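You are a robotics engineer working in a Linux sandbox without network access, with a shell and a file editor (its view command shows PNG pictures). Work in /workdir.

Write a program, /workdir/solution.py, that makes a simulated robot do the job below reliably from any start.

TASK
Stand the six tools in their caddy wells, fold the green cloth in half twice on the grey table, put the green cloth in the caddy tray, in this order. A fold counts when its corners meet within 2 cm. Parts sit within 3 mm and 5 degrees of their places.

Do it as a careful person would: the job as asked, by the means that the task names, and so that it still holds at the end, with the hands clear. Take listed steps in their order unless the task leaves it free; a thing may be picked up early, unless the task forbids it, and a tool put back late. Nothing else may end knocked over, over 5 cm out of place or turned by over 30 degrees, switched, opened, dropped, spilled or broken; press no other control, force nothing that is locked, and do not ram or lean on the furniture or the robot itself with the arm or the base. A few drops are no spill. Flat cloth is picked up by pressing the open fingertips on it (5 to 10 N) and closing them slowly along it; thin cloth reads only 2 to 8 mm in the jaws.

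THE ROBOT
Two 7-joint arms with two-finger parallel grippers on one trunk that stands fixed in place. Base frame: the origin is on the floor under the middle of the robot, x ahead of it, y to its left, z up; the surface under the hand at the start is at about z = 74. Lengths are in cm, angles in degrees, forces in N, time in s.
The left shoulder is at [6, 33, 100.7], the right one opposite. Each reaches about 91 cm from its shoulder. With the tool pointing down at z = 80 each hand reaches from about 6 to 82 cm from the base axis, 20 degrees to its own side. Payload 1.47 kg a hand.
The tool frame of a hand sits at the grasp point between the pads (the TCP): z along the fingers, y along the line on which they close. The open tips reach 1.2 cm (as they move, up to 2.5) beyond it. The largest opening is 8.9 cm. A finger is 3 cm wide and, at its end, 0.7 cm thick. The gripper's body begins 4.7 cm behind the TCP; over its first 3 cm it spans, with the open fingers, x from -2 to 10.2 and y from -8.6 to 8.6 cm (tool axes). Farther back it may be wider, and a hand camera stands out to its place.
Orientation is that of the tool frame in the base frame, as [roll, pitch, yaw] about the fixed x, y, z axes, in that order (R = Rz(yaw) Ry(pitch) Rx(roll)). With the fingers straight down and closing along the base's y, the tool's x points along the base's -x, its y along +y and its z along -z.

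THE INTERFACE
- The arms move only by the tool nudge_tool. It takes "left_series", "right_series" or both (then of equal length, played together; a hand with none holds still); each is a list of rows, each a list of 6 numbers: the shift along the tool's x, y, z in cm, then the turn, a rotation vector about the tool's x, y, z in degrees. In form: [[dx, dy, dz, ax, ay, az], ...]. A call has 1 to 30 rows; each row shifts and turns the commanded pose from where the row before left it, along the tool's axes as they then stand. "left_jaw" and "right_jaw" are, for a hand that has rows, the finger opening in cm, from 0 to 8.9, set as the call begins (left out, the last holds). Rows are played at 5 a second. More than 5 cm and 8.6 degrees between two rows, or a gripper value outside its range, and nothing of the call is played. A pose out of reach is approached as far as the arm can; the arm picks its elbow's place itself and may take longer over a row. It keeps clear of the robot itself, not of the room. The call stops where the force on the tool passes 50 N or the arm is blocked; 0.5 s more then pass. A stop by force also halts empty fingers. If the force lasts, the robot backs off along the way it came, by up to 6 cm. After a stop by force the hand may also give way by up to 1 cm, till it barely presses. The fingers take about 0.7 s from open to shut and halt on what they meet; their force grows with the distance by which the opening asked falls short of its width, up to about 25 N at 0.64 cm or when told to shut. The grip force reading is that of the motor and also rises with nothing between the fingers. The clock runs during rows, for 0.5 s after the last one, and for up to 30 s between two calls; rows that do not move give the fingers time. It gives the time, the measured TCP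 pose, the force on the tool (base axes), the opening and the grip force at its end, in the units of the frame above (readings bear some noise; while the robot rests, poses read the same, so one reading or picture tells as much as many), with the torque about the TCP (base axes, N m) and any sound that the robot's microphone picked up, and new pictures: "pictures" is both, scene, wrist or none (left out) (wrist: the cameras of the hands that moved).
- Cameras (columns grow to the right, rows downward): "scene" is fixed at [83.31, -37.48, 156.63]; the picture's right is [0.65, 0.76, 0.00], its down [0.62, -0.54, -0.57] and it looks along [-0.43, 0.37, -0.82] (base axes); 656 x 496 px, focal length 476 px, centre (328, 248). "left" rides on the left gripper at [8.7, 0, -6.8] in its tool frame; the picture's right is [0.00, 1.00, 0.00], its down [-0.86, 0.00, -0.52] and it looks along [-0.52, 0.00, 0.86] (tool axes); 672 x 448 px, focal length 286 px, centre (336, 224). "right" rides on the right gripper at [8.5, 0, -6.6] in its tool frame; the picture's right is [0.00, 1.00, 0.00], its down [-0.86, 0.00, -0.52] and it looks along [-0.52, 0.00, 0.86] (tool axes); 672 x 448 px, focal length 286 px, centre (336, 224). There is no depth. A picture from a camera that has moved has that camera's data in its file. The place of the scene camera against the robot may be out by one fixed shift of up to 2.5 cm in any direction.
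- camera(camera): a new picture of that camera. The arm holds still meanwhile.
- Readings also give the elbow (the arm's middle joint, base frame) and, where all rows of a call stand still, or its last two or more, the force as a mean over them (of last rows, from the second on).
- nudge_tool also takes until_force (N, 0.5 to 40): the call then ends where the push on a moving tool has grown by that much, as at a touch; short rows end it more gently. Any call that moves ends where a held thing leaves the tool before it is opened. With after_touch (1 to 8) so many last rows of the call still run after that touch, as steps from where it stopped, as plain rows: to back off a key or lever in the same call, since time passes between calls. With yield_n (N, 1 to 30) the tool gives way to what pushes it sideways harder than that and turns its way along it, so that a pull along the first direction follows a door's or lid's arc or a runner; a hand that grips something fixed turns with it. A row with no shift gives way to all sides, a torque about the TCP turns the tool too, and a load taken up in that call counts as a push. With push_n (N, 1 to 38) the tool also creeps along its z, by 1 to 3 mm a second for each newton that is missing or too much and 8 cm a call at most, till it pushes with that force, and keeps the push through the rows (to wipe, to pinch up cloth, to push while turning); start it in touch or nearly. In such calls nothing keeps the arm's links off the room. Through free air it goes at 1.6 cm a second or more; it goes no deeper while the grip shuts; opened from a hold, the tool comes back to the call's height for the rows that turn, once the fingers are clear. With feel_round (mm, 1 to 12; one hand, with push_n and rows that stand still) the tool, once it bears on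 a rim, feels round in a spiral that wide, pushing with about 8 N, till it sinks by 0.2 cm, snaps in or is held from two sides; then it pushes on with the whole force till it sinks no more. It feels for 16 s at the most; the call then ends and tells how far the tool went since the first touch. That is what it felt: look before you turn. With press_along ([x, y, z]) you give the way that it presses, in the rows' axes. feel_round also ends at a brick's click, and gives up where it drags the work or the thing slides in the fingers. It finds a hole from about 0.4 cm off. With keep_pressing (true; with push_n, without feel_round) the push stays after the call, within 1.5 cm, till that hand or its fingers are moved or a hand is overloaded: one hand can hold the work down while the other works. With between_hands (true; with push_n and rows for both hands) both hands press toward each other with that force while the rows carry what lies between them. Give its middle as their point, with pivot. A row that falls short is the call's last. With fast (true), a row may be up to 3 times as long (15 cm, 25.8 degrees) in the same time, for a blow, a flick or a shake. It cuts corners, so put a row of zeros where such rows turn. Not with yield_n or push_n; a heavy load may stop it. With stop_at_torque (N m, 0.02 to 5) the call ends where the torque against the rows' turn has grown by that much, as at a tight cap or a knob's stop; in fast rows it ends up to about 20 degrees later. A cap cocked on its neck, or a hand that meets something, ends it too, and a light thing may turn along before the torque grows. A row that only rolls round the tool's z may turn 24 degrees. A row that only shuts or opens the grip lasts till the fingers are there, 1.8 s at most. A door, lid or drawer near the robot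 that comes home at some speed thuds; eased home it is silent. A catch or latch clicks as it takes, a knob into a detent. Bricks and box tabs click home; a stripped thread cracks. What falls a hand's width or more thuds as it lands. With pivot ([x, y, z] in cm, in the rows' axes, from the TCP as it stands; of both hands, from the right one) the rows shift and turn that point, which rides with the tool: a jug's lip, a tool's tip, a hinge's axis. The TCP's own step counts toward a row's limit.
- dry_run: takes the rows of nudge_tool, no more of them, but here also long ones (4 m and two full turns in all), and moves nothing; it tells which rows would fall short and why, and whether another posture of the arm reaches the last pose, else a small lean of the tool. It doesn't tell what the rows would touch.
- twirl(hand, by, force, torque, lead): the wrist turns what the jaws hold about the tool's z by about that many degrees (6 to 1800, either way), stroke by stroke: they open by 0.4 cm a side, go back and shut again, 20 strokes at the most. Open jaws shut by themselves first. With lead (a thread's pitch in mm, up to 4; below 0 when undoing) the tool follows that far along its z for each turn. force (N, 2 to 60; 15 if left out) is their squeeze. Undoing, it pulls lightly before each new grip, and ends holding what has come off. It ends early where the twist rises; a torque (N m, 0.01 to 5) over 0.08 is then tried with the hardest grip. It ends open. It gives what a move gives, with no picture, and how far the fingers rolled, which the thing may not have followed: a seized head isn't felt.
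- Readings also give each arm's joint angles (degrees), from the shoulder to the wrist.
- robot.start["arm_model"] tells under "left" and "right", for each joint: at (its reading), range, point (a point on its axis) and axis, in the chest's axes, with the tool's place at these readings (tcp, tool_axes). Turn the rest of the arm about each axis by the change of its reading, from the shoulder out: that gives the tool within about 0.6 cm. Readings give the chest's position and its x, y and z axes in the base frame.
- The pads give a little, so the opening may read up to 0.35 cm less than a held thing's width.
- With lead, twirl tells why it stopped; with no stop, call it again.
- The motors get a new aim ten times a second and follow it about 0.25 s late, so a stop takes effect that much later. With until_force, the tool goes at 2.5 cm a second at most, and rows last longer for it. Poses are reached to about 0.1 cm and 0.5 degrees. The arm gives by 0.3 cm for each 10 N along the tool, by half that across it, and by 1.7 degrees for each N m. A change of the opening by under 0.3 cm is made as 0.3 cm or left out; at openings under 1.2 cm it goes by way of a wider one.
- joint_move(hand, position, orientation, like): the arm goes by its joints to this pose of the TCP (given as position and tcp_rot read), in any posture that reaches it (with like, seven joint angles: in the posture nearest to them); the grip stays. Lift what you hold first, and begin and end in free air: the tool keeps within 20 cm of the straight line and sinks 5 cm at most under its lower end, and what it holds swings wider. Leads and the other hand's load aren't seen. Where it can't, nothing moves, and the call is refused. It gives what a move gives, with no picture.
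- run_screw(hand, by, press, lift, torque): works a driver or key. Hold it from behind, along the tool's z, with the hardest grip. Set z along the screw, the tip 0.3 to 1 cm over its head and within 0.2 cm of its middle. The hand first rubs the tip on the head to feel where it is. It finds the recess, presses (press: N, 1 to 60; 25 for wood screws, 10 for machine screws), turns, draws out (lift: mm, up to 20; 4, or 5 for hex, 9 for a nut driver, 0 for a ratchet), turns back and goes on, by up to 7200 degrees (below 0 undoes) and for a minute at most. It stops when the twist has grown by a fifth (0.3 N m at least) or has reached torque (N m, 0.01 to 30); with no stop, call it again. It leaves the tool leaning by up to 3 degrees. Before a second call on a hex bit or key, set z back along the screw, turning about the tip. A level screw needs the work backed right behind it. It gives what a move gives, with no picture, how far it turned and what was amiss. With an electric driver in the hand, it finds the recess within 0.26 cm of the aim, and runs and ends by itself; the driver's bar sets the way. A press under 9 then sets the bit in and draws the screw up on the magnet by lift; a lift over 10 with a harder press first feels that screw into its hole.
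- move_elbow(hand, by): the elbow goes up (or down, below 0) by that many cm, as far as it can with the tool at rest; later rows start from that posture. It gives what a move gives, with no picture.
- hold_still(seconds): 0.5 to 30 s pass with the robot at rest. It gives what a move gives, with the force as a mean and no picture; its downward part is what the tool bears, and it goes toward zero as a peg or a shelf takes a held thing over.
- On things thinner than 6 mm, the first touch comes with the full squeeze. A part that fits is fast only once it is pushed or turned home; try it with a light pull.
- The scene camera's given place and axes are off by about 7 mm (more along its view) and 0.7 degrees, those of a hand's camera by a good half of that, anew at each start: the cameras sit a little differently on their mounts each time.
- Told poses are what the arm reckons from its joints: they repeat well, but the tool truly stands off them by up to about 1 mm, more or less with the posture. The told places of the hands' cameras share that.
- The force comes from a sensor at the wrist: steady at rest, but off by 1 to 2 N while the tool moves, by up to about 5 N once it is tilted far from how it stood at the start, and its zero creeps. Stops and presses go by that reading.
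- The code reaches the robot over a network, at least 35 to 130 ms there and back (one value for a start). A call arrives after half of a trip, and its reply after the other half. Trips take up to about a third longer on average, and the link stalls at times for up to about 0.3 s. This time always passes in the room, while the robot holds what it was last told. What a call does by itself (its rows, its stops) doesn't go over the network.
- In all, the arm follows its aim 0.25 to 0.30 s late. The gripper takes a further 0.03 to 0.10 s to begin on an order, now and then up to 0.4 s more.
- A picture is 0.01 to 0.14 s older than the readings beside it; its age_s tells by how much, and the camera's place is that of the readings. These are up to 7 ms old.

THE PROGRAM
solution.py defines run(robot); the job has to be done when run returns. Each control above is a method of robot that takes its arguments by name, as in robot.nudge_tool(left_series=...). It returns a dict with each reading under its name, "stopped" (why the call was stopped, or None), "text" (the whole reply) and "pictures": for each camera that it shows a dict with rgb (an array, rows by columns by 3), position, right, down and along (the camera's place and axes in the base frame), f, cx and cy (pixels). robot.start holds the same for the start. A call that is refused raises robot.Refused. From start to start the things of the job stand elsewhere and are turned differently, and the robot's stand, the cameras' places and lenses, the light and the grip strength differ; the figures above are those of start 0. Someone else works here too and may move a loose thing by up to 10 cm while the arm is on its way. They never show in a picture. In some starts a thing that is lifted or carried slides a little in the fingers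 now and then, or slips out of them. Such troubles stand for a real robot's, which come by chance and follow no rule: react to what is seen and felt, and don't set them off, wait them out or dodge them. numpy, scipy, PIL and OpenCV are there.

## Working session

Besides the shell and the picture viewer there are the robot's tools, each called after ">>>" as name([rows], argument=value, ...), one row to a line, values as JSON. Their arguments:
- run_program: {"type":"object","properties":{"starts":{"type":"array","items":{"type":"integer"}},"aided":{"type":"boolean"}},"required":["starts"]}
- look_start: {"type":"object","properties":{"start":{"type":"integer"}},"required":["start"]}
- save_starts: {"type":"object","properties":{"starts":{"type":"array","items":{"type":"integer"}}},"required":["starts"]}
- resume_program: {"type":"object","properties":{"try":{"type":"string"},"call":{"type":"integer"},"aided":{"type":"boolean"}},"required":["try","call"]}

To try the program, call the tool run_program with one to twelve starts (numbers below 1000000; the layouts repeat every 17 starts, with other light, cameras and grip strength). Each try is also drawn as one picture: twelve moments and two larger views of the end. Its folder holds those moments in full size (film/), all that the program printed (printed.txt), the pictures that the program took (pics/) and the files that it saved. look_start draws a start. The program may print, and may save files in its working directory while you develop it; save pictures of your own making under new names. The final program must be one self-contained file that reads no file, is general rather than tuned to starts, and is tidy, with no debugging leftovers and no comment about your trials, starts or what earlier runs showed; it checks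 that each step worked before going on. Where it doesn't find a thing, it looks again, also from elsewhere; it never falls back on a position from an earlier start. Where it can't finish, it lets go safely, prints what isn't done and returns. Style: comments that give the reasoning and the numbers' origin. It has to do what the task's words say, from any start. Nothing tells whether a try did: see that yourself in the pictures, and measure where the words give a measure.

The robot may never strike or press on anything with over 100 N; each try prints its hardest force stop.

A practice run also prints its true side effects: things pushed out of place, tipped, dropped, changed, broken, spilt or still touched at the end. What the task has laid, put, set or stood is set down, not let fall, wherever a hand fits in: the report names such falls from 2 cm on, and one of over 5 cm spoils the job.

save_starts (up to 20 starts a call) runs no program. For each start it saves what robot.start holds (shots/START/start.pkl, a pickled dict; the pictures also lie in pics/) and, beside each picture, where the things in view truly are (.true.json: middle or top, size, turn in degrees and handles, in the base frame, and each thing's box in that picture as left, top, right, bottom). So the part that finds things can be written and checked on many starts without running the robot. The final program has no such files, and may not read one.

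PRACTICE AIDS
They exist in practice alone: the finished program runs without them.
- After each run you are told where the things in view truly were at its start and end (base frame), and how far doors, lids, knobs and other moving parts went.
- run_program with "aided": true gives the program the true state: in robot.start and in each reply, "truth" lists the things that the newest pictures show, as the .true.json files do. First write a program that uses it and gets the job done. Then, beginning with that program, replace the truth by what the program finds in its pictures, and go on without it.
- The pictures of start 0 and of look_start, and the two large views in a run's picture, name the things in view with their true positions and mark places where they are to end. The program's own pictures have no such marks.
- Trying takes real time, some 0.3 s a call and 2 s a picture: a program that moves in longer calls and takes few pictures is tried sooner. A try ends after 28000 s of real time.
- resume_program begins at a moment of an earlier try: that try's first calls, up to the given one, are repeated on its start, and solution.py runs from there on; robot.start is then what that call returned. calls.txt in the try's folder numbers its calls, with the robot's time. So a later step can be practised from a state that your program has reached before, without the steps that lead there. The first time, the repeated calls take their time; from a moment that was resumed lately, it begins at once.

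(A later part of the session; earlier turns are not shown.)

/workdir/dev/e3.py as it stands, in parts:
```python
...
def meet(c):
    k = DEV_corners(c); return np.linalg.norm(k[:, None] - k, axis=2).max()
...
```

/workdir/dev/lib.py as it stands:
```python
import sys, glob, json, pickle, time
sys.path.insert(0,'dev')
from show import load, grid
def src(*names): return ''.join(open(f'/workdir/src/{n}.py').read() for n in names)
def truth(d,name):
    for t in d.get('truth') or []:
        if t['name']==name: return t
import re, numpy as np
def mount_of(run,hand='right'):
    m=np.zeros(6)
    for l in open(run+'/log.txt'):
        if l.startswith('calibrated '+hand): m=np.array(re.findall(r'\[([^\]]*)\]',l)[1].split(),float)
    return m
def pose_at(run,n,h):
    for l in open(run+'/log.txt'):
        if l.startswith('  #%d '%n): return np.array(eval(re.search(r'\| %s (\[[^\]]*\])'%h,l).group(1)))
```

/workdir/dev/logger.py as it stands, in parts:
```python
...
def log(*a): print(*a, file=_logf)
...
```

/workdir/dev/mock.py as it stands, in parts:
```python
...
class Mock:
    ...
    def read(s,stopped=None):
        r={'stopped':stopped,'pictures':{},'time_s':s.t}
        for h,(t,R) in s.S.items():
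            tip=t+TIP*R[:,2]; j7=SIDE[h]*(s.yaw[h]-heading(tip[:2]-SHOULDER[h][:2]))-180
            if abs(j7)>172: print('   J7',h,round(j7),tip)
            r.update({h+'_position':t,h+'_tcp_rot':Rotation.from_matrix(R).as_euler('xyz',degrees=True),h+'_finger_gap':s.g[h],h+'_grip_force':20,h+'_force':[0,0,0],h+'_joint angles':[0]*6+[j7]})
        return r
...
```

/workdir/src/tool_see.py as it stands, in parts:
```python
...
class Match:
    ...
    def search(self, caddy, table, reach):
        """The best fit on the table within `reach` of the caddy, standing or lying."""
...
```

```bash
cd /workdir && for s in 200 206 202; do echo "--- $s"; sed -n '/^TOOLS DONE/,$p' runs/052_start$s/log.txt | grep -E "^(==|\*\* (aim|sides 1)|STRETCH|SETBACK|  EAR|   flaw|  ears|  GRIP|  DRAG|  FETCH)" | sed -E 's/ +/ /g; s/([0-9]\.[0-9][0-9])[0-9]+/\1/g; s/^ GRIP/G/; s/^STRETCH (\S+) \S+ \S+/LAY \1/; s/SETBACK the fingers.*/BADPINCH/' | grep -v "^G 3.[25] 6" | awk '/^==/{printf "\n"} {printf "%s | ", $0}' | cut -c1-330; echo; done
```

```text
--- 200

== spread 233 84 | G 4.5 10 0.32 | LAY 19.99 1 tips  | 
== spread 736 108 | LAY 20.99 -1 side  | 
== spread 844 127 | LAY 20.98 -1 side  |  ears A2.0/0.6 B0.3/0.3 C0.2/0.3 D1.5/0.3^0.7 | 
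== spread 934 146 |  DRAG [ 1.5 -1.5] |  ears A1.1/0.6 B0.2/0.3 C0.3/0.3 D0.7/0.3^0.6 | 
== spread 952 153 | LAY 20.95 1 side  |  ears A0.9/0.5 B0.1/0.2 C0.2/0.2 D0.4/0.4 | 
== spread 988 172 |  flaw [30.96 31.68 31.35 31.46] [0.47 0.45 0.21 0.21] 1.29 | ** aim1 0.9 0.1 | G 3.8 9 0.63 0.24 | BADPINCH |  ears A1.1/0.4 B0.1/0.2^0.2 C0.3/0.3 D0.4/0.4 | 
== spread 956 186 |  flaw [29.98 31.11 30.89 30.98] [0.38 0.42 0.33 0.18] 1.29 | ** aim1 1.4 0.4 | G 3.3 10 0.45 0.24 | BADPINCH |  ears A1.1/0.4 B0.1/0.1^0.2 C0.3/0.4 D0.3/0.4 | 
== spread 944 202 |  flaw [29.65 31.06 30.41 31.13] [0.44 0.4 0.41 0.14] 1.29 | ** aim1 1.5 0.6 | G 4.5 8 0.35 0.53 | 
== fold1 512 [16.11 32.15 1.04] MEET [1.4, 2.9, 30.0, 31.3, 31.3, 32.5] [-16.07 35.15] 222 | ** sides 1 [32.82 15.86 31.64 16.53] [1.49 0.82 0.04 0.06] [0.7 1.2 0. ] [ 2.6 -1.2 0.4] | LAY 20.54 1 side  | 
== spread 490 241 | LAY 20.99 -1 side  | 
== spread 518 260 | LAY 21.02 1 side  | 
== spread 567 279 | LAY 23.49 1 tips  |  ears A4.5/0.8^0.2 B0.3/0.1 C0.1/0.2 D2.4/0.3^0.3 | 
== spread 870 297 | LAY 20.90 -1 side  |  ears A0.1/0.1^0.7 B2.8/2.3 C0.3/0.5 D0.4/0.0^0.2 | 
== spread 985 316 |  flaw [31.17 30.47 31.51 31.76] [2.34 0.1 0.04 0.47] 1.29 | ** aim1 -0.7 0.1 | G 3.8 9 0.63 0.24 | BADPINCH |  ears A0.2/0.1^0.8 B1.6/1.1 C0.2/0.4 D0.4/0.0^0.2 | 
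== spread 952 330 |  flaw [30.34 30.24 30.4 31.34] [1.13 0.12 0.02 0.44] 1.29 | ** aim1 -0.6 -0.5 | G 3.3 10 0.38 0.56 | BADPINCH |  ears A0.2/0.2^0.7 B1.0/1.0 C0.3/0.5 D0.3/0.1^0.2 | 
== spread 950 346 |  flaw [30.45 30.35 30.03 31.38] [1.01 0.17 0.06 0.46] 1.29 | ** aim1 -0.5 -0.6 | G 4.5 8 0.35 0.45 | 
== fold1 501 [16.13 31.86 1.15] MEET [0.7, 2.2, 29.9, 30.0, 30.7, 30.8] [-15.33 35.09] 366 | ** sides 1 [31.48 15.26 31.66 15.71] [0.08 0.08 0.39 0.03] [ 0.1 -0.1 0.7] [-1.8 -0.7 1. ] | 
== fold1 487 [15.96 31.16 0.93] MEET [0.9, 2.3, 29.8, 29.9, 30.5, 30.6] [-12.59 56.44] 379 | ** sides 1 [30.79 15.22 30.99 15.48] [0.21 0.15 0.09 0.06] [0.1 0.1 0.9] [-1.9 -0.7 1. ] | 
== fold2 260 [16.21 16.31 0.64] MEET [1.0, 1.6, 1.8, 2.1, 2.3, 2.5] [-20.21 53.17] 391 | 
== fold2 258 [16.13 16.31 0.71] MEET [0.9, 1.3, 1.7, 1.8, 2.2, 2.2] [-8.04 61.03] 398 | 
== fold2 258 [16.13 16.31 0.78] MEET [1.1, 1.2, 1.8, 1.9, 2.2, 2.3] [-7.83 61.22] 405 | 

--- 206

== spread 238 90 | LAY 33.94 -1 tips  | 
== spread 539 109 | G 4.2 8 0.29 | LAY 21.47 1 side  |  ears A0.6/0.4^1.0 B2.4/1.8 C0.5/0.1^1.0 D0.2/0.2 | 
== spread 942 137 |  flaw [30.46 31.12 30.97 30.79] [0.2 0.39 1.8 0.08] 1.15 | LAY 20.93 -1 side  |  ears A0.4/0.1^1.0 B2.8/2.1 C0.6/0.5^0.2 D0.4/0.1^0.2 | 
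== spread 978 156 |  flaw [30.93 31.14 32.14 31.6 ] [0.12 0.09 2.13 0.45] 1.29 |  EAR 2.13 [ 54.43 -42.15] [] |  ears A0.3/0.0^1.0 B2.5/2.0 C0.6/0.4 D0.4/0.1^0.2 | 
== spread 987 164 |  flaw [31.15 31.61 32.03 31.4 ] [0.15 0.02 1.96 0.44] 1.29 |  EAR 1.95 [ 55.13 -43.23] [np.float64(2.13)] | LAY 20.98 1 side FLIP |  ears A4.9/0.5^0.5 B1.8/1.6^1.1 C0.4/0.4 D4.1/0.3^0.3 | 
== spread 861 183 |  EAR 1.61 [ 33.8 -11.36] [] |  ears A4.9/0.6^0.5 B0.6/0.5^1.4 C0.4/0.3 D4.1/0.4^0.3 | 
== spread 863 191 | LAY 21.02 -1 side  |  ears A0.2/0.2 B0.4/0.3^1.1 C0.6/0.5 D0.5/0.1 | 
== spread 984 210 |  flaw [31.08 30.52 31.63 31.78] [0.27 0.15 0.13 0.46] 1.44 | ** aim1 -0.3 0.5 | G 3.8 9 0.24 0.51 | BADPINCH |  ears A0.3/0.0 B0.5/0.3^1.1 C0.5/0.4 D0.4/0.1 | 
== spread 954 224 |  flaw [29.43 30.52 31.1 31.28] [0.32 0.04 0.12 0.41] 1.44 | ** aim1 -1.1 0.2 | G 3.3 10 0.51 0.24 | BADPINCH |  ears A0.3/0.1 B0.4/0.4^1.1 C0.5/0.4 D0.3/0.1 | 
== spread 947 240 |  flaw [29.33 30.54 30.76 31.24] [0.35 0.06 0.12 0.41] 1.44 | ** aim1 -1.2 0.0 | G 4.5 8 1.04 0.24 | 
== fold1 504 [16.33 31.67 0.68] MEET [0.6, 1.9, 31.3, 31.5, 31.7, 31.8] [-37.64 -11.05] 260 | ** sides 1 [32.03 16.06 31.16 16.05] [0.3 0.57 0.39 0.1 ] [0.5 0.3 0. ] [-1.9 0.1 0. ] | 
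== fold1 498 [16.26 31.27 0.83] MEET [0.7, 1.9, 31.0, 31.2, 31.3, 31.4] [-62.59 0.54] 273 | ** sides 1 [31.34 15.78 30.77 15.94] [0.29 0.41 0.01 0.08] [-0.6 -0.2 0.4] [-1.9 0.3 0.1] | 
== fold1 496 [16.15 31.16 0.69] MEET [0.6, 1.9, 31.0, 31.1, 31.2, 31.3] [-62.86 0.6 ] 282 | ** sides 1 [31.17 15.83 30.95 15.96] [0.27 0.44 0.04 0.12] [-0.5 -0.1 0.4] [-1.9 0.2 0.1] | 
== fold2 260 [16.14 16.38 0.43] MEET [0.9, 0.9, 1.1, 1.4, 1.8, 1.9] [-62.26 -7.81] 294 | 
== fold2 259 [16.14 16.38 0.52] MEET [0.8, 0.9, 1.4, 1.8, 2.3, 2.4] [-65.55 6.35] 301 | 
== fold2 258 [16.15 16.36 0.67] MEET [0.9, 0.9, 1.5, 2.0, 2.3, 2.5] [-65.98 6.75] 308 | 
== fold2 263 [16.09 16.55 0.49] MEET [0.7, 0.8, 1.0, 1.3, 1.4, 1.7] [ 0.16 -5.16] 329 | 

--- 202

== spread 262 86 | LAY 31.64 -1 tips  | 
== spread 544 105 | G 4.2 8 0.22 | LAY 20.89 1 side  |  ears A0.7/0.6 B1.4/1.3^0.3 C5.1/3.3^0.2 D0.3/0.4 | 
== spread 882 131 | LAY 20.93 -1 side  |  ears A0.5/0.5 B0.6/0.3^0.6 C0.2/0.3^0.2 D0.3/0.5 | 
== spread 1003 150 |  flaw [31.29 32.15 31.98 31.61] [0.53 0.34 0.25 0.47] 1.15 | ** aim1 -0.1 0.0 | G 3.8 9 0.22 0.22 | 
== fold1 512 [16.24 31.96 0.3 ] MEET [0.6, 0.9, 31.2, 31.6, 31.6, 32.0] [34.71 29.18] 168 | ** sides 1 [32.54 16.05 31.85 16.01] [0.32 0.31 0.23 0.17] [-0.2 0.4 0.4] [-0.4 0.4 0.7] | G 4.2 8 0.85 | LAY 21.18 1 side  |  ears A0.3/0.4 B0.7/0.5^0.6 C2.7/0.1 D2.6/2.9 | 
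== spread 923 194 |  EAR 2.92 [ 30.59 -41.72] [] |  ears A0.2/0.4 B0.7/0.5^0.6 C2.7/0.2 D3.1/3.2 | 
== spread 922 202 | G 4.2 8 0.33 | LAY 21.04 -1 side  |  ears A0.5/0.6^0.2 B0.5/0.4^0.4 C0.3/0.3 D0.3/0.4 | 
== spread 992 228 |  flaw [31.98 32.13 30.86 31.55] [0.39 0.29 0.38 0.6 ] 1.29 | ** aim1 0.1 -0.3 | G 3.8 9 0.22 0.22 | 
== fold1 511 [16.21 31.93 0.55] MEET [0.4, 0.5, 31.3, 31.5, 31.6, 31.8] [34.63 29.05] 246 | ** sides 1 [32.5 15.85 31.47 15.99] [0.33 0.39 0.2 0.11] [-0.1 -0.2 0.4] [-0.2 -0.3 0.1] | 
== fold1 492 [16.07 31.11 0.66] MEET [0.3, 0.5, 30.9, 31.0, 31.1, 31.2] [62.39 31.91] 261 | ** sides 1 [31.82 15.38 30.83 15.75] [0.47 0.53 0.19 0.13] [-0. -0.1 0.5] [-0.2 -0.2 0.1] | 
== fold2 253 [15.97 16.07 0.5 ] MEET [0.4, 0.5, 0.9, 1.1, 1.1, 1.4] [57.47 38.81] 273 | 
== fold2 254 [16.03 16.11 0.47] MEET [0.6, 0.6, 1.0, 1.4, 1.5, 1.9] [67.67 28.87] 280 | 
== fold2 253 [16.03 16.09 0.49] MEET [0.6, 0.7, 0.9, 1.4, 1.4, 1.9] [67.99 28.76] 287 | 
== fold2 254 [15.81 16.31 0.46] MEET [0.2, 0.5, 0.6, 0.7, 0.8, 1.0] [-0.59 -4.2 ] 308 | 
```

```bash
cd /workdir && sed -n '/^\*\* gripped 2/,+32p' runs/052_start201/log.txt | head -34 | cut -c1-220
```

```text
** gripped 2 0.29 MEET [0.2, 0.5, 31.1, 31.2, 31.2, 31.3] [[29.5, -4.5, 0.3], [29.6, -4.4, -0.2], [-1.7, -5.1, 0.5], [-1.6, -5.3, 0.4]] [-7.5, -64.1, -126.4, 164.9, -3.4, 24.1, -36.6] 241
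  #242 nudge w2244 t614.4   | r [52.13, -55.13, 75.42, -269.36, -40.6, -0.34] 24 F[0.6, 0.0, 0.8] g0.29 27.8 j7 70.4
  #243 nudge w2251 t615.4 right_jaw=2.0  | r [52.13, -55.14, 75.43, -269.26, -40.6, -0.41] 1 F[0.8, 0.0, 0.1] g1.95 0.1 j7 70.4
  #244 nudge w2259 t616.7   | r [56.09, -55.06, 75.58, -269.34, -37.07, -2.15] 3 F[0.4, 0.0, 0.3] g1.95 0.0 j7 71.1
  #245 nudge w2266 t617.9   | r [56.18, -55.12, 79.58, -269.47, -36.97, -2.17] 3 F[0.6, 0.1, 0.3] g1.95 0.0 j7 70.2
  #246 nudge w2277 t623.0 right_jaw=8.9  | r [39.76, -55.08, 98.04, -180.12, 17.9, -0.13] 22 F[-0.2, 0.3, -0.1] g8.83 0.0 j7 -39.4
      cloth [[53.2, -60.1, 74.2], [53.3, -59.9, 74.1], [57.7, -59.2, 74.6], [58.3, -57.6, 74.1]] 0.29 76.6
  corners [[-8.0, 7.3, 0.6], [-3.5, 8.0, 0.2], [-3.6, 7.8, 0.1], [-8.7, 5.7, 0.1]]
== fold2 282 [18.35 15.95  1.02] MEET [0.2, 1.8, 4.5, 4.6, 5.5, 5.7] [13.08 63.8 ] 246
  hold -1.2 [ 58.25 -45.01] [ 40.5  -60.83] False 2.6 [-13.5  22.5]
  hold -5.6 [ 59.25 -57.15] [ 40.5  -60.83] False 0.2 [-13.5  30. ]
  DRAG [-13.5  22.5]
  #247 nudge w2284 t626.5 right_jaw=3.0  | r [46.53, -48.01, 85.11, -239.0, 0.02, 0.36] 13 F[0.1, 0.2, 0.3] g3.01 0.1 j7 38.2
      cloth [[53.2, -60.1, 74.2], [53.3, -59.9, 74.1], [57.7, -59.2, 74.6], [58.3, -57.6, 74.1]] 0.29 76.6
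  same right 0.9930795847750865
  PINCH r B 13.6 closing off diag 89 lean 0
  #248 nudge w2291 t630.6 until_force=4 right_jaw=3.0  | r [46.52, -48.04, 76.49, -239.0, -0.02, -0.36] 6 F[0.1, 0.1, 0.1] g3.01 0.1 j7 40.3
  #249 nudge w2301 t632.6 until_force=3 TOUCH | r [46.57, -48.08, 74.4, -239.0, 0.22, 0.02] 7 F[0.1, -0.1, 1.7] g3.04 0.2 j7 39.9
  #250 nudge w2308 t633.6 push_n=5  | r [46.58, -48.09, 74.36, -239.0, 0.22, 0.02] 2 F[-1.0, 0.5, 4.7] g3.04 0.6 j7 39.9
  #251 nudge w2376 t640.3 push_n=5  | r [37.43, -32.72, 74.33, -239.1, 0.12, 0.19] 30 F[1.0, -1.4, 4.7] g3.04 0.1 j7 57.6
  #252 nudge w2407 t643.8 push_n=5  | r [33.1, -25.51, 74.35, -239.1, 0.21, 0.24] 14 F[0.9, -1.4, 5.0] g3.04 0.1 j7 67.6
  #253 nudge w2414 t645.0   | r [32.98, -25.47, 78.1, -239.1, 0.02, 0.36] 3 F[0.5, 0.1, -0.2] g3.01 0.0 j7 65.6
  #254 nudge w2422 t648.6 right_jaw=8.9  | r [29.86, -29.87, 112.05, -179.76, 18.0, -0.31] 15 F[0.0, 0.0, 0.0] g8.9 0.1 j7 12.8
      cloth [[39.8, -37.6, 74.2], [39.9, -37.4, 74.1], [44.1, -37.4, 74.1], [44.7, -37.2, 74.1]] 0.29 75.7
== spread 287 254
  hold 3.6 [ 44.8  -22.18] [ 26.96 -38.26] False 2.5 None
  hold -1.9 [ 26.54 -22.07] [ 44.92 -36.95] False 1.0 None
  #255 nudge w2430 t653.7 left_jaw=3.5 right_jaw=3.5  | l [42.43, -24.66, 84.97, 181.0, 0.0, -0.0] 21 F[0.6, 0.1, -0.1] g3.52 0.1 j7 61.1 | r [29.16, -35.91, 85.0, -290.0, -0.12, 0.26] 21 F[0.1, 0.1, 0.5] g3.52 0.1 j7 91
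      cloth [[39.8, -37.6, 74.2], [39.9, -37.4, 74.1], [44.1, -37.4, 74.1], [44.7, -37.2, 74.1]] 0.29 75.7
  same left 0.9653979238754326
  same right 0.9826989619377162
  PINCH l D 12.8 closing off diag 9 lean 0
  PINCH r A 10.8 closing off diag 12 lean 0
** gripped 2 0.29 MEET [1.9, 2.2, 29.3, 30.7, 31.1, 32.4] [[-2.8, -3.3, 0.4], [27.8, -5.2, 0.7], [29.6, -5.0, 0.2], [-1.5, -5.0, 0.8]] [-7.3, -62.5, -125.9, 166.0, 0.8, 23.0, -39.9] 400
```

```bash
cd /workdir && S=330 python3 dev/crop.py 4 052_start201:233,234,241,246 052_start205:319,326 052_start203:182,189 && sed -n '/^  at edge/,/gripped 2/p' runs/052_start201/log.txt | sed -n 1,42p | grep -v "cloth \[" | cut -c1-170 | tail -22
```

```text
7
  #235 nudge w2155 t596.2 right_jaw=6.0  | r [30.32, -55.39, 88.14, -269.0, 9.9, 0.17] 15 F[0.1, 0.0, 0.2] g5.95 0.0 j7 46.3
  same right 1.0
  #236 nudge w2158 t598.7   | r [20.38, -55.44, 78.08, -268.87, 67.99, 1.09] 9 F[-0.2, -0.1, 0.4] g5.95 0.0 j7 -33.5
  #237 nudge w2170 t603.9 until_force=4  | r [24.77, -55.39, 76.53, -269.14, 68.09, 1.28] 10 F[-0.3, 0.2, 0.0] g5.95 0.1 j7 -32.8
  #238 nudge w2178 t605.3 right_jaw=3.7  | r [24.14, -55.4, 75.73, -268.87, 67.79, 1.09] 1 F[-0.2, 0.0, 0.2] g3.68 0.0 j7 -34.2
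  #239 nudge w2184 t606.7 right_jaw=1.5  | r [23.59, -55.5, 74.68, -269.07, 68.19, 1.24] 1 F[-0.2, 0.0, 0.3] g1.47 0.0 j7 -35.6
  #240 nudge w2192 t608.0 right_jaw=0.0  | r [23.5, -55.35, 74.26, -268.8, 68.58, 1.44] 1 F[0.8, -0.9, 5.3] g0.29 28.5 j7 -36.6
  #241 nudge w2197 t608.9   | r [23.5, -55.35, 74.26, -268.8, 68.58, 1.44] 1 F[0.8, -1.0, 5.3] g0.29 27.9 j7 -36.6
** gripped 2 0.29 MEET [0.2, 0.5, 31.1, 31.2, 31.2, 31.3] [[29.5, -4.5, 0.3], [29.6, -4.4, -0.2], [-1.7, -5.1, 0.5], [-1.6, -5.3, 0.4]] [-7.5, -64.1, -126.4, 164.9, -3.4,
  at edge -24.492418063954485 89.0 [  43.74 -290.89]
  #387 nudge w3966 t974.5 right_jaw=8.5  | r [45.76, -28.21, 84.98, -180.9, 0.1, 0.2] 8 F[0.3, -0.3, -0.3] g8.48 0.0 j7 5.9
  same right 1.0
  PINCH r B 15.7 closing off diag 28 lean 0
  #388 nudge w3972 t978.6 until_force=4 right_jaw=8.5  | r [45.87, -28.35, 76.58, -181.0, 0.2, 0.2] 6 F[0.2, -0.4, 0.1] g8.48 0.0 j7 9.7
  #389 nudge w3979 t981.2 until_force=3 TOUCH | r [45.87, -28.35, 73.13, -181.0, -0.2, -0.1] 10 F[0.3, -0.2, 1.5] g8.51 0.1 j7 12.8
  #390 nudge w3982 t982.0 push_n=4  | r [45.88, -28.34, 73.12, -181.0, -0.2, -0.1] 1 F[-0.2, -0.5, 2.7] g8.51 1.2 j7 12.8
  #391 nudge w4012 t987.2 push_n=4  | r [37.51, -52.99, 73.09, -270.2, 0.2, 0.1] 22 F[0.6, 0.8, 4.8] g8.58 1.7 j7 54.3
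  #392 nudge w4019 t988.5   | r [37.41, -52.96, 76.96, -270.2, 0.2, -0.0] 3 F[0.4, -0.4, 0.1] g8.48 0.0 j7 57.2
  #393 nudge w4029 t992.9 right_jaw=8.9  | r [31.59, -53.1, 103.91, -179.8, 18.0, 0.06] 19 F[0.2, -0.5, -0.1] g8.9 0.1 j7 -26.5
  corners [[-7.6, -13.9, 0.9], [-7.4, -15.7, 0.4], [-7.4, 15.6, 0.3], [-5.6, 15.9, -1.1]]
== fold1 498 [15.97 31.55  0.71] MEET [1.9, 2.3, 29.5, 29.9, 31.3, 31.7] [24.64 60.83] 393
** sides 1 [32.03 16.17 31.93 15.67] [0.48 1.   1.43 0.04] [-1.8 -0.3  1.4] [-0.2  1.8  0.5]
```

View /workdir/viz/a.png

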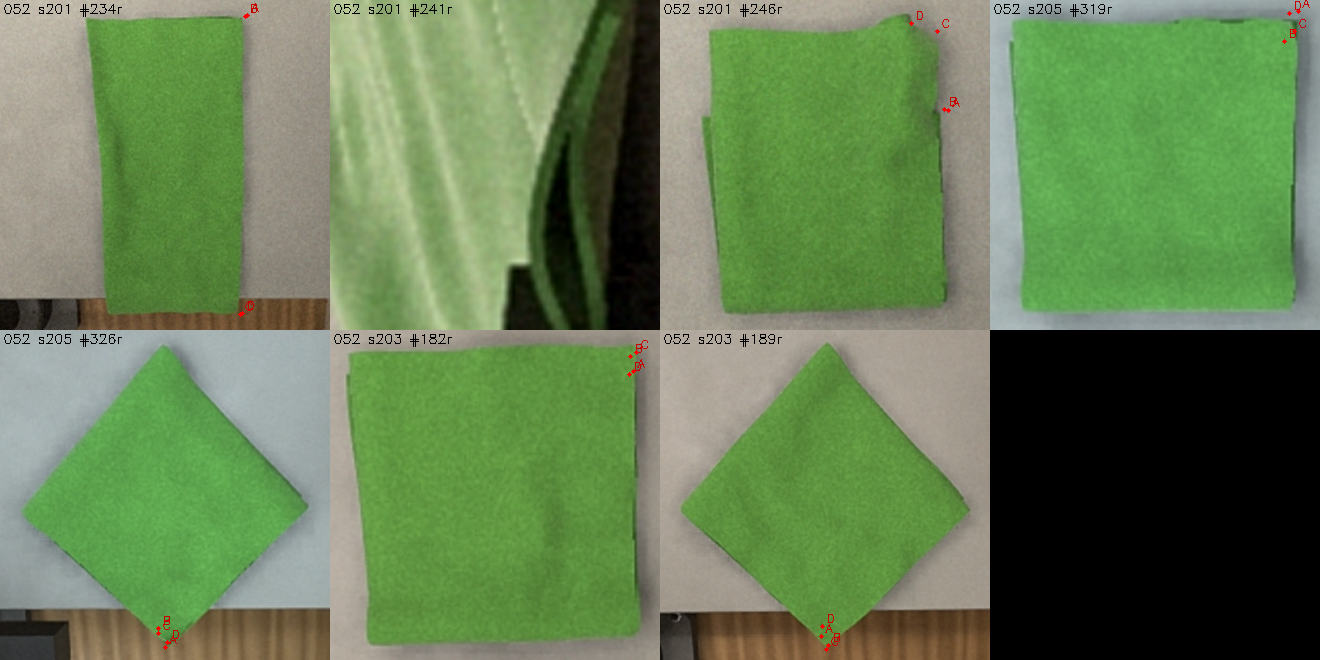

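```bash
cd /workdir && for d in runs/052_start*; do echo "$d $(grep 'TOOLS DONE' $d/log.txt) $(sed -n '1,/^TOOLS DONE/p' $d/log.txt | grep -E 'SETBACK|raise|> ' | cut -c1-90 | tr '\n' '|')"; done; grep -B8 "SETBACK the left arm" runs/052_start210/log.txt | grep -v "cloth \[" | cut -c1-330; grep -h "      > " runs/052_start*/log.txt | sed -E 's/[0-9.]+/N/g' | cut -c1-150 | sort | uniq -c | sort -rn | head -12
```

```text
runs/052_start200 TOOLS DONE 221.5 
runs/052_start201 TOOLS DONE 222.9 
runs/052_start202 TOOLS DONE 222.8 
runs/052_start203 TOOLS DONE 221.7 
runs/052_start204 TOOLS DONE 221.8 
runs/052_start205 TOOLS DONE 210.2 
runs/052_start206 TOOLS DONE 231.0 
runs/052_start207 TOOLS DONE 218.8 
runs/052_start208 TOOLS DONE 219.6 
runs/052_start209 TOOLS DONE 214.2 
runs/052_start210 TOOLS DONE 225.6 
runs/052_start211 TOOLS DONE 221.7 
  #121 nudge w814 t310.9 until_force=3 TOUCH | l [31.74, -10.35, 74.15, 28.7, -0.05, 0.09] 7 F[0.8, 0.5, 1.1] g3.24 0.0 j7 -49.4 | r [42.61, -30.55, 74.15, -151.9, -0.18, 0.13] 7 F[0.0, 0.3, 1.8] g3.16 0.1 j7 -5.0
  #122 nudge w822 t312.0 push_n=6  | l [31.75, -10.37, 74.13, 28.6, 0.0, -0.0] 2 F[0.4, 1.1, 5.6] g3.24 0.2 j7 -49.3 | r [42.62, -30.52, 74.13, -151.9, -0.09, -0.05] 2 F[-0.7, -1.3, 5.8] g3.2 0.0 j7 -4.7
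  #123 nudge w830 t313.0 push_n=6  | l [32.32, -11.42, 74.15, 28.6, -0.05, 0.09] 2 F[0.3, 1.6, 5.6] g3.24 0.6 j7 -49.2 | r [42.13, -29.49, 74.13, -152.0, 0.05, -0.09] 2 F[1.0, -1.6, 5.2] g3.2 0.7 j7 -3.5
  #124 nudge w879 t319.2 push_n=6 left_jaw=0.0 right_jaw=0.0  | l [32.28, -11.45, 74.16, 28.5, -0.04, -0.14] 1 F[-0.2, 1.1, 5.2] g0.2 27.3 j7 -48.3 | r [42.03, -29.43, 74.12, -151.9, 0.18, 0.09] 1 F[0.5, 0.0, 6.2] g0.28 3.8 j7 -3.8
  GRIP 3.2 6 0.2 0.28
  #125 nudge w890 t320.3   | l [32.27, -11.27, 75.17, 28.5, -0.0, 0.0] 2 F[0.8, 0.0, -0.3] g0.2 28.2 j7 -48.6 | r [41.95, -29.45, 75.28, -151.9, 0.04, 0.14] 2 F[0.4, 0.1, -0.6] g0.28 3.5 j7 -8.7
  #126 nudge w915 t322.9   | l [32.18, -12.59, 100.34, 20.7, -0.06, -0.13] 16 F[0.5, -0.3, -0.4] g0.2 28.1 j7 -74.3 | r [38.6, -31.87, 102.28, -160.9, 0.07, -0.19] 16 F[0.1, 0.1, -0.5] g0.28 3.0 j7 7.6
      > left hand out of reach, approached as far as the arm can: row 10 (row 10: joint 1 at its end (1 is at the shoulder); short by 1.9 cm and 1.0 degrees)
SETBACK the left arm doesn't get there
     12       > right hand out of reach, approached as far as the arm can: row N
      3       > left hand out of reach, approached as far as the arm can: row N (row N: joint N at its end (N is at the shoulder); short by N cm and N degrees
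```

```bash
cd /workdir && cat > dev/a_f1.py <<'E'
import glob,re,numpy as np
np.set_printoptions(precision=2,suppress=True,linewidth=200)
rows=[]
for run in sorted(glob.glob('runs/04[5-9]_start*')+glob.glob('runs/05[2-9]_start*')):
    L=open(run+'/log.txt').read().split('\n'); grip=None; flaw=None; aim=None; fresh=False
    for i,l in enumerate(L):
        if l.startswith('   flaw'): flaw=[np.array(x.split(),float) for x in re.findall(r'\[([^\]]*)\]',l)]
        if l.startswith('** aim1'): aim=l.split()[2:]; fresh=True; grip=None
        if l.startswith('  GRIP') and fresh and grip is None: grip=l.split()[1:]
        if l.startswith('== fold1') and fresh:
            fresh=False; area=l.split()[2]; meet=re.search(r'MEET \[([^,]*), ([^,]*)',l).groups()
            m=L[i+1] if L[i+1].startswith('** sides') else ''
            a=[np.array(x.split(),float) for x in re.findall(r'\[([^\]]*)\]',m)]
            rows.append((float(meet[1]),run[5:8]+'_'+run[14:],area,*a,grip and ' '.join(grip),aim))
for r in sorted(rows,key=lambda r:r[0]): print(*r)
E
python3 dev/a_f1.py | sed -E "s/ +/ /g; s/'//g" | cut -c1-150
```

```text
0.5 052_202 511 [32.5 15.85 31.47 15.99] [0.33 0.39 0.2 0.11] [-0.1 -0.2 0.4] [-0.2 -0.3 0.1] 3.8 9 0.22 0.22 [0.1, -0.3]
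0.5 052_208 501 [32.27 15.84 31.47 15.82] [0.31 0.48 0.04 0.13] [-0.2 -0.2 0. ] [-0.2 -0.5 0.1] 3.8 9 0.28 0.28 [-0.3, -0.3]
0.6 049_106 501 [32.2 16.13 31.44 15.92] [0.31 0.38 0.1 0.21] [-0.3 0.2 0.1] [0.4 0.4 0.2] 4.5 8 0.23 0.23 [0.3, -0.0]
0.6 052_201 502 [31.94 15.96 31.67 15.69] [0.3 0.18 0.18 0.09] [0.2 0.2 0. ] [-0.1 0.1 0.6] 3.8 9 0.38 0.26 [0.2, 0.4]
0.6 052_207 506 [31.98 16.08 32.03 16.01] [0.51 0.13 0.14 0.22] [-0.1 0.2 0.3] [-0.3 -0.1 0.5] 3.8 9 0.25 0.25 [0.2, 0.5]
0.7 052_203 508 [32.13 15.74 31.55 16.07] [0.25 0.39 0.29 0.28] [ 0.2 -0.6 0.2] [-0.2 -0.2 0.2] 3.8 9 0.25 0.25 [0.0, 0.3]
0.7 052_205 504 [32.09 16.12 31.5 15.58] [0.39 0.31 0.08 0.06] [-0.3 -0.1 0.4] [0.4 0.5 0.2] 3.8 9 0.24 0.24 [0.1, 0.1]
0.8 049_109 500 [32.49 15.6 31.42 15.81] [0.43 0.4 0.14 0.13] [-0.2 -0.8 0.1] [-0.2 -0.1 0.1] 4.5 8 0.24 0.27 [-0.1, 0.1]
0.8 049_116 507 [32.14 16.29 31.63 16.05] [0.39 0.54 0.26 0.23] [-0.2 -0.7 0.4] [-0.5 -0.3 0.4] 4.5 8 0.33 0.25 [0.1, 0.5]
0.8 052_210 505 [31.97 16.23 31.73 16.02] [0.18 0.31 0.16 0.02] [0. 0. 0.7] [-0.7 -0.1 0.4] 3.8 9 0.24 0.24 [-0.4, 0.4]
0.8 052_211 502 [31.91 15.98 31.42 15.96] [0.41 0.38 0.08 0.14] [-0.1 -0.6 0.2] [0.6 0.4 0.4] 3.8 9 0.24 0.24 [0.4, -0.0]
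0.9 049_107 500 [32.47 16.18 31.23 16.01] [0.29 0.59 0.45 0.23] [-0.1 -0.8 0.2] [-0.4 -0.7 0.3] 4.5 8 0.24 0.24 [0.1, 0.6]
0.9 052_202 512 [32.54 16.05 31.85 16.01] [0.32 0.31 0.23 0.17] [-0.2 0.4 0.4] [-0.4 0.4 0.7] 3.8 9 0.22 0.22 [-0.1, 0.0]
1.0 049_104 496 [32.28 16.07 30.51 15.77] [0.51 0.43 0.34 0.08] [ 0.1 -0.3 0.9] [-0.1 0.3 0.1] 4.5 8 0.24 0.28 [0.0, 0.4]
1.0 052_204 507 [32.27 16.11 31.71 16.05] [0.34 0.36 0.14 0.24] [-0.1 -0.3 0.9] [-0.5 -0.5 0.4] 3.8 9 0.24 0.24 [0.1, -0.0]
1.1 049_103 504 [32.61 16.22 31.33 15.78] [0.69 0.33 0.27 0.22] [-0.4 0.8 0.5] [-0.2 0.8 0.8] 4.5 8 0.26 0.32 [0.1, 0.0]
1.1 052_209 504 [32.12 16.17 31.17 15.91] [0.05 0.49 0.19 0.12] [-0.1 -0.8 0. ] [-0.4 -0.7 0.7] 3.8 9 0.23 0.23 [-0.0, 0.2]
1.4 049_105 508 [32.22 15.85 31.49 15.9 ] [0.34 0.09 0.05 0.13] [-1.3 -0. 0.5] [-0.3 -0.7 0.3] 4.5 8 0.23 0.64 [-0.1, -0.2]
1.5 049_114 504 [32.41 16.28 30.74 15.9 ] [0.35 0.92 0.15 0.11] [-1.1 -0.9 0.5] [-0.3 -0.6 0.3] 4.5 8 0.53 0.24 [-0.1, -0.3]
1.7 049_102 501 [32.67 15.45 31.48 16.05] [0.36 0.79 0.28 0.5 ] [-0.8 -0.7 0.4] [-1.3 -0.9 0.7] 4.5 8 0.24 0.76 [-0.5, -0.2]
1.9 052_206 504 [32.03 16.06 31.16 16.05] [0.3 0.57 0.39 0.1 ] [0.5 0.3 0. ] [-1.9 0.1 0. ] 4.5 8 1.04 0.24 [-1.2, 0.0]
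2.2 052_200 501 [31.48 15.26 31.66 15.71] [0.08 0.08 0.39 0.03] [ 0.1 -0.1 0.7] [-1.8 -0.7 1. ] 4.5 8 0.35 0.45 [-0.5, -0.6]
2.2 052_201 507 [33.01 16.32 31.86 15.68] [0.37 1.39 1.41 0.1 ] [-1.8 -1. 0.8] [-0.1 1.6 0.5] 3.8 9 0.26 0.32 [0.2, 0.7]
2.3 049_111 500 [32.31 15.75 30.98 15.62] [0.65 0.43 0.26 0.31] [ 1. -2. 0.5] [ 1.3 -0.4 0.2] 4.5 8 0.23 0.68 [-0.8, -1.2]
2.8 049_115 499 [32.6 16.19 30.83 15.73] [0.59 0.6 0.29 0.16] [-0.1 0.7 0.1] [1.1 2.6 0.2] 4.5 8 0.24 0.24 [0.5, 0.2]
2.9 052_200 512 [32.82 15.86 31.64 16.53] [1.49 0.82 0.04 0.06] [0.7 1.2 0. ] [ 2.6 -1.2 0.4] 4.5 8 0.35 0.53 [1.5, 0.6]
3.4 049_118 504 [32.25 15.99 31.44 16.11] [0.56 0.68 0.11 0.03] [0.6 0.6 0. ] [-3.3 -1. 0.2] 4.5 8 0.35 0.24 [0.9, -0.0]
```

```bash
cd /workdir && grep -h -B1 "> right hand out of reach" runs/052_start*/log.txt | grep -v "^--" | cut -c1-200 | head -24; ls dev/m_*.py; cat dev/m_fold.py 2>/dev/null | head -20
```

```text
  #416 move_ w4164 t1043.5 hand=right by=40  | r [32.43, -55.74, 107.17, -270.4, 0.1, 0.3] 0 F[-0.1, -0.1, -0.8] g0.45 23.4 j7 55.9
      > right hand out of reach, approached as far as the arm can: row 1
  #423 move_ w4340 t1073.2 hand=right by=40  | r [37.63, -55.18, 106.9, -269.3, -0.9, 0.09] 0 F[0.1, -0.2, -0.3] g0.38 28.1 j7 59.4
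      > right hand out of reach, approached as far as the arm can: row 1
  #298 move_ w2789 t723.7 hand=right by=40  | r [32.53, -55.62, 106.93, -269.8, -0.7, 0.1] 0 F[-0.5, 0.7, 0.2] g0.44 28.1 j7 53.6
      > right hand out of reach, approached as far as the arm can: row 1
  #207 move_ w1788 t539.4 hand=right by=40  | r [37.45, -55.39, 107.19, -269.9, -0.4, -0.0] 0 F[-0.3, 0.2, -0.4] g0.43 27.9 j7 60.2
      > right hand out of reach, approached as far as the arm can: row 1
  #185 move_ w1457 t474.0 hand=right by=40  | r [37.53, -55.66, 107.07, -270.1, -0.6, -0.1] 0 F[0.1, -0.3, -0.1] g0.45 27.9 j7 55.2
      > right hand out of reach, approached as far as the arm can: row 1
  #344 move_ w3388 t853.3 hand=right by=40  | r [32.39, -55.54, 107.16, -269.2, -0.2, 0.2] 0 F[0.1, -0.6, 0.0] g0.44 27.6 j7 54.3
      > right hand out of reach, approached as far as the arm can: row 1
  #319 move_ w3091 t813.6 hand=right by=40  | r [32.32, -55.6, 107.11, -269.7, -0.0, -0.0] 0 F[0.0, -0.9, -0.6] g0.4 28.0 j7 54.4
      > right hand out of reach, approached as far as the arm can: row 1
  #259 move_ w2286 t655.2 hand=right by=40  | r [32.51, -55.77, 106.84, -270.3, -0.7, 0.1] 0 F[0.1, 0.6, -0.8] g0.45 27.6 j7 58.1
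      > right hand out of reach, approached as far as the arm can: row 1
  #212 move_ w1971 t562.7 hand=right by=40  | r [37.35, -55.44, 106.83, -269.3, -0.2, 0.1] 0 F[0.2, -0.3, -0.5] g0.44 22.9 j7 61.3
      > right hand out of reach, approached as far as the arm can: row 1
  #189 move_ w1719 t492.9 hand=right by=40  | r [32.54, -55.19, 106.96, -269.8, -0.7, -0.1] 0 F[0.0, -0.5, -0.1] g0.43 25.2 j7 57.2
      > right hand out of reach, approached as far as the arm can: row 1
  #267 move_ w2696 t672.0 hand=right by=40  | r [37.51, -55.1, 106.86, -269.4, -0.7, -0.21] 0 F[0.4, -0.1, -1.3] g0.44 28.2 j7 61.3
      > right hand out of reach, approached as far as the arm can: row 1
  #237 move_ w2137 t598.5 hand=right by=40  | r [32.56, -55.24, 106.89, -269.8, -0.7, -0.1] 0 F[-0.5, 0.2, -0.4] g0.44 28.3 j7 59.3
      > right hand out of reach, approached as far as the arm can: row 1
dev/m_all.py
dev/m_catch.py
dev/m_cloth.py
dev/m_ear.py
dev/m_ear2.py
dev/m_exp.py
dev/m_f2.py
dev/m_sl.py
dev/m_tip.py
dev/m_tools.py
```

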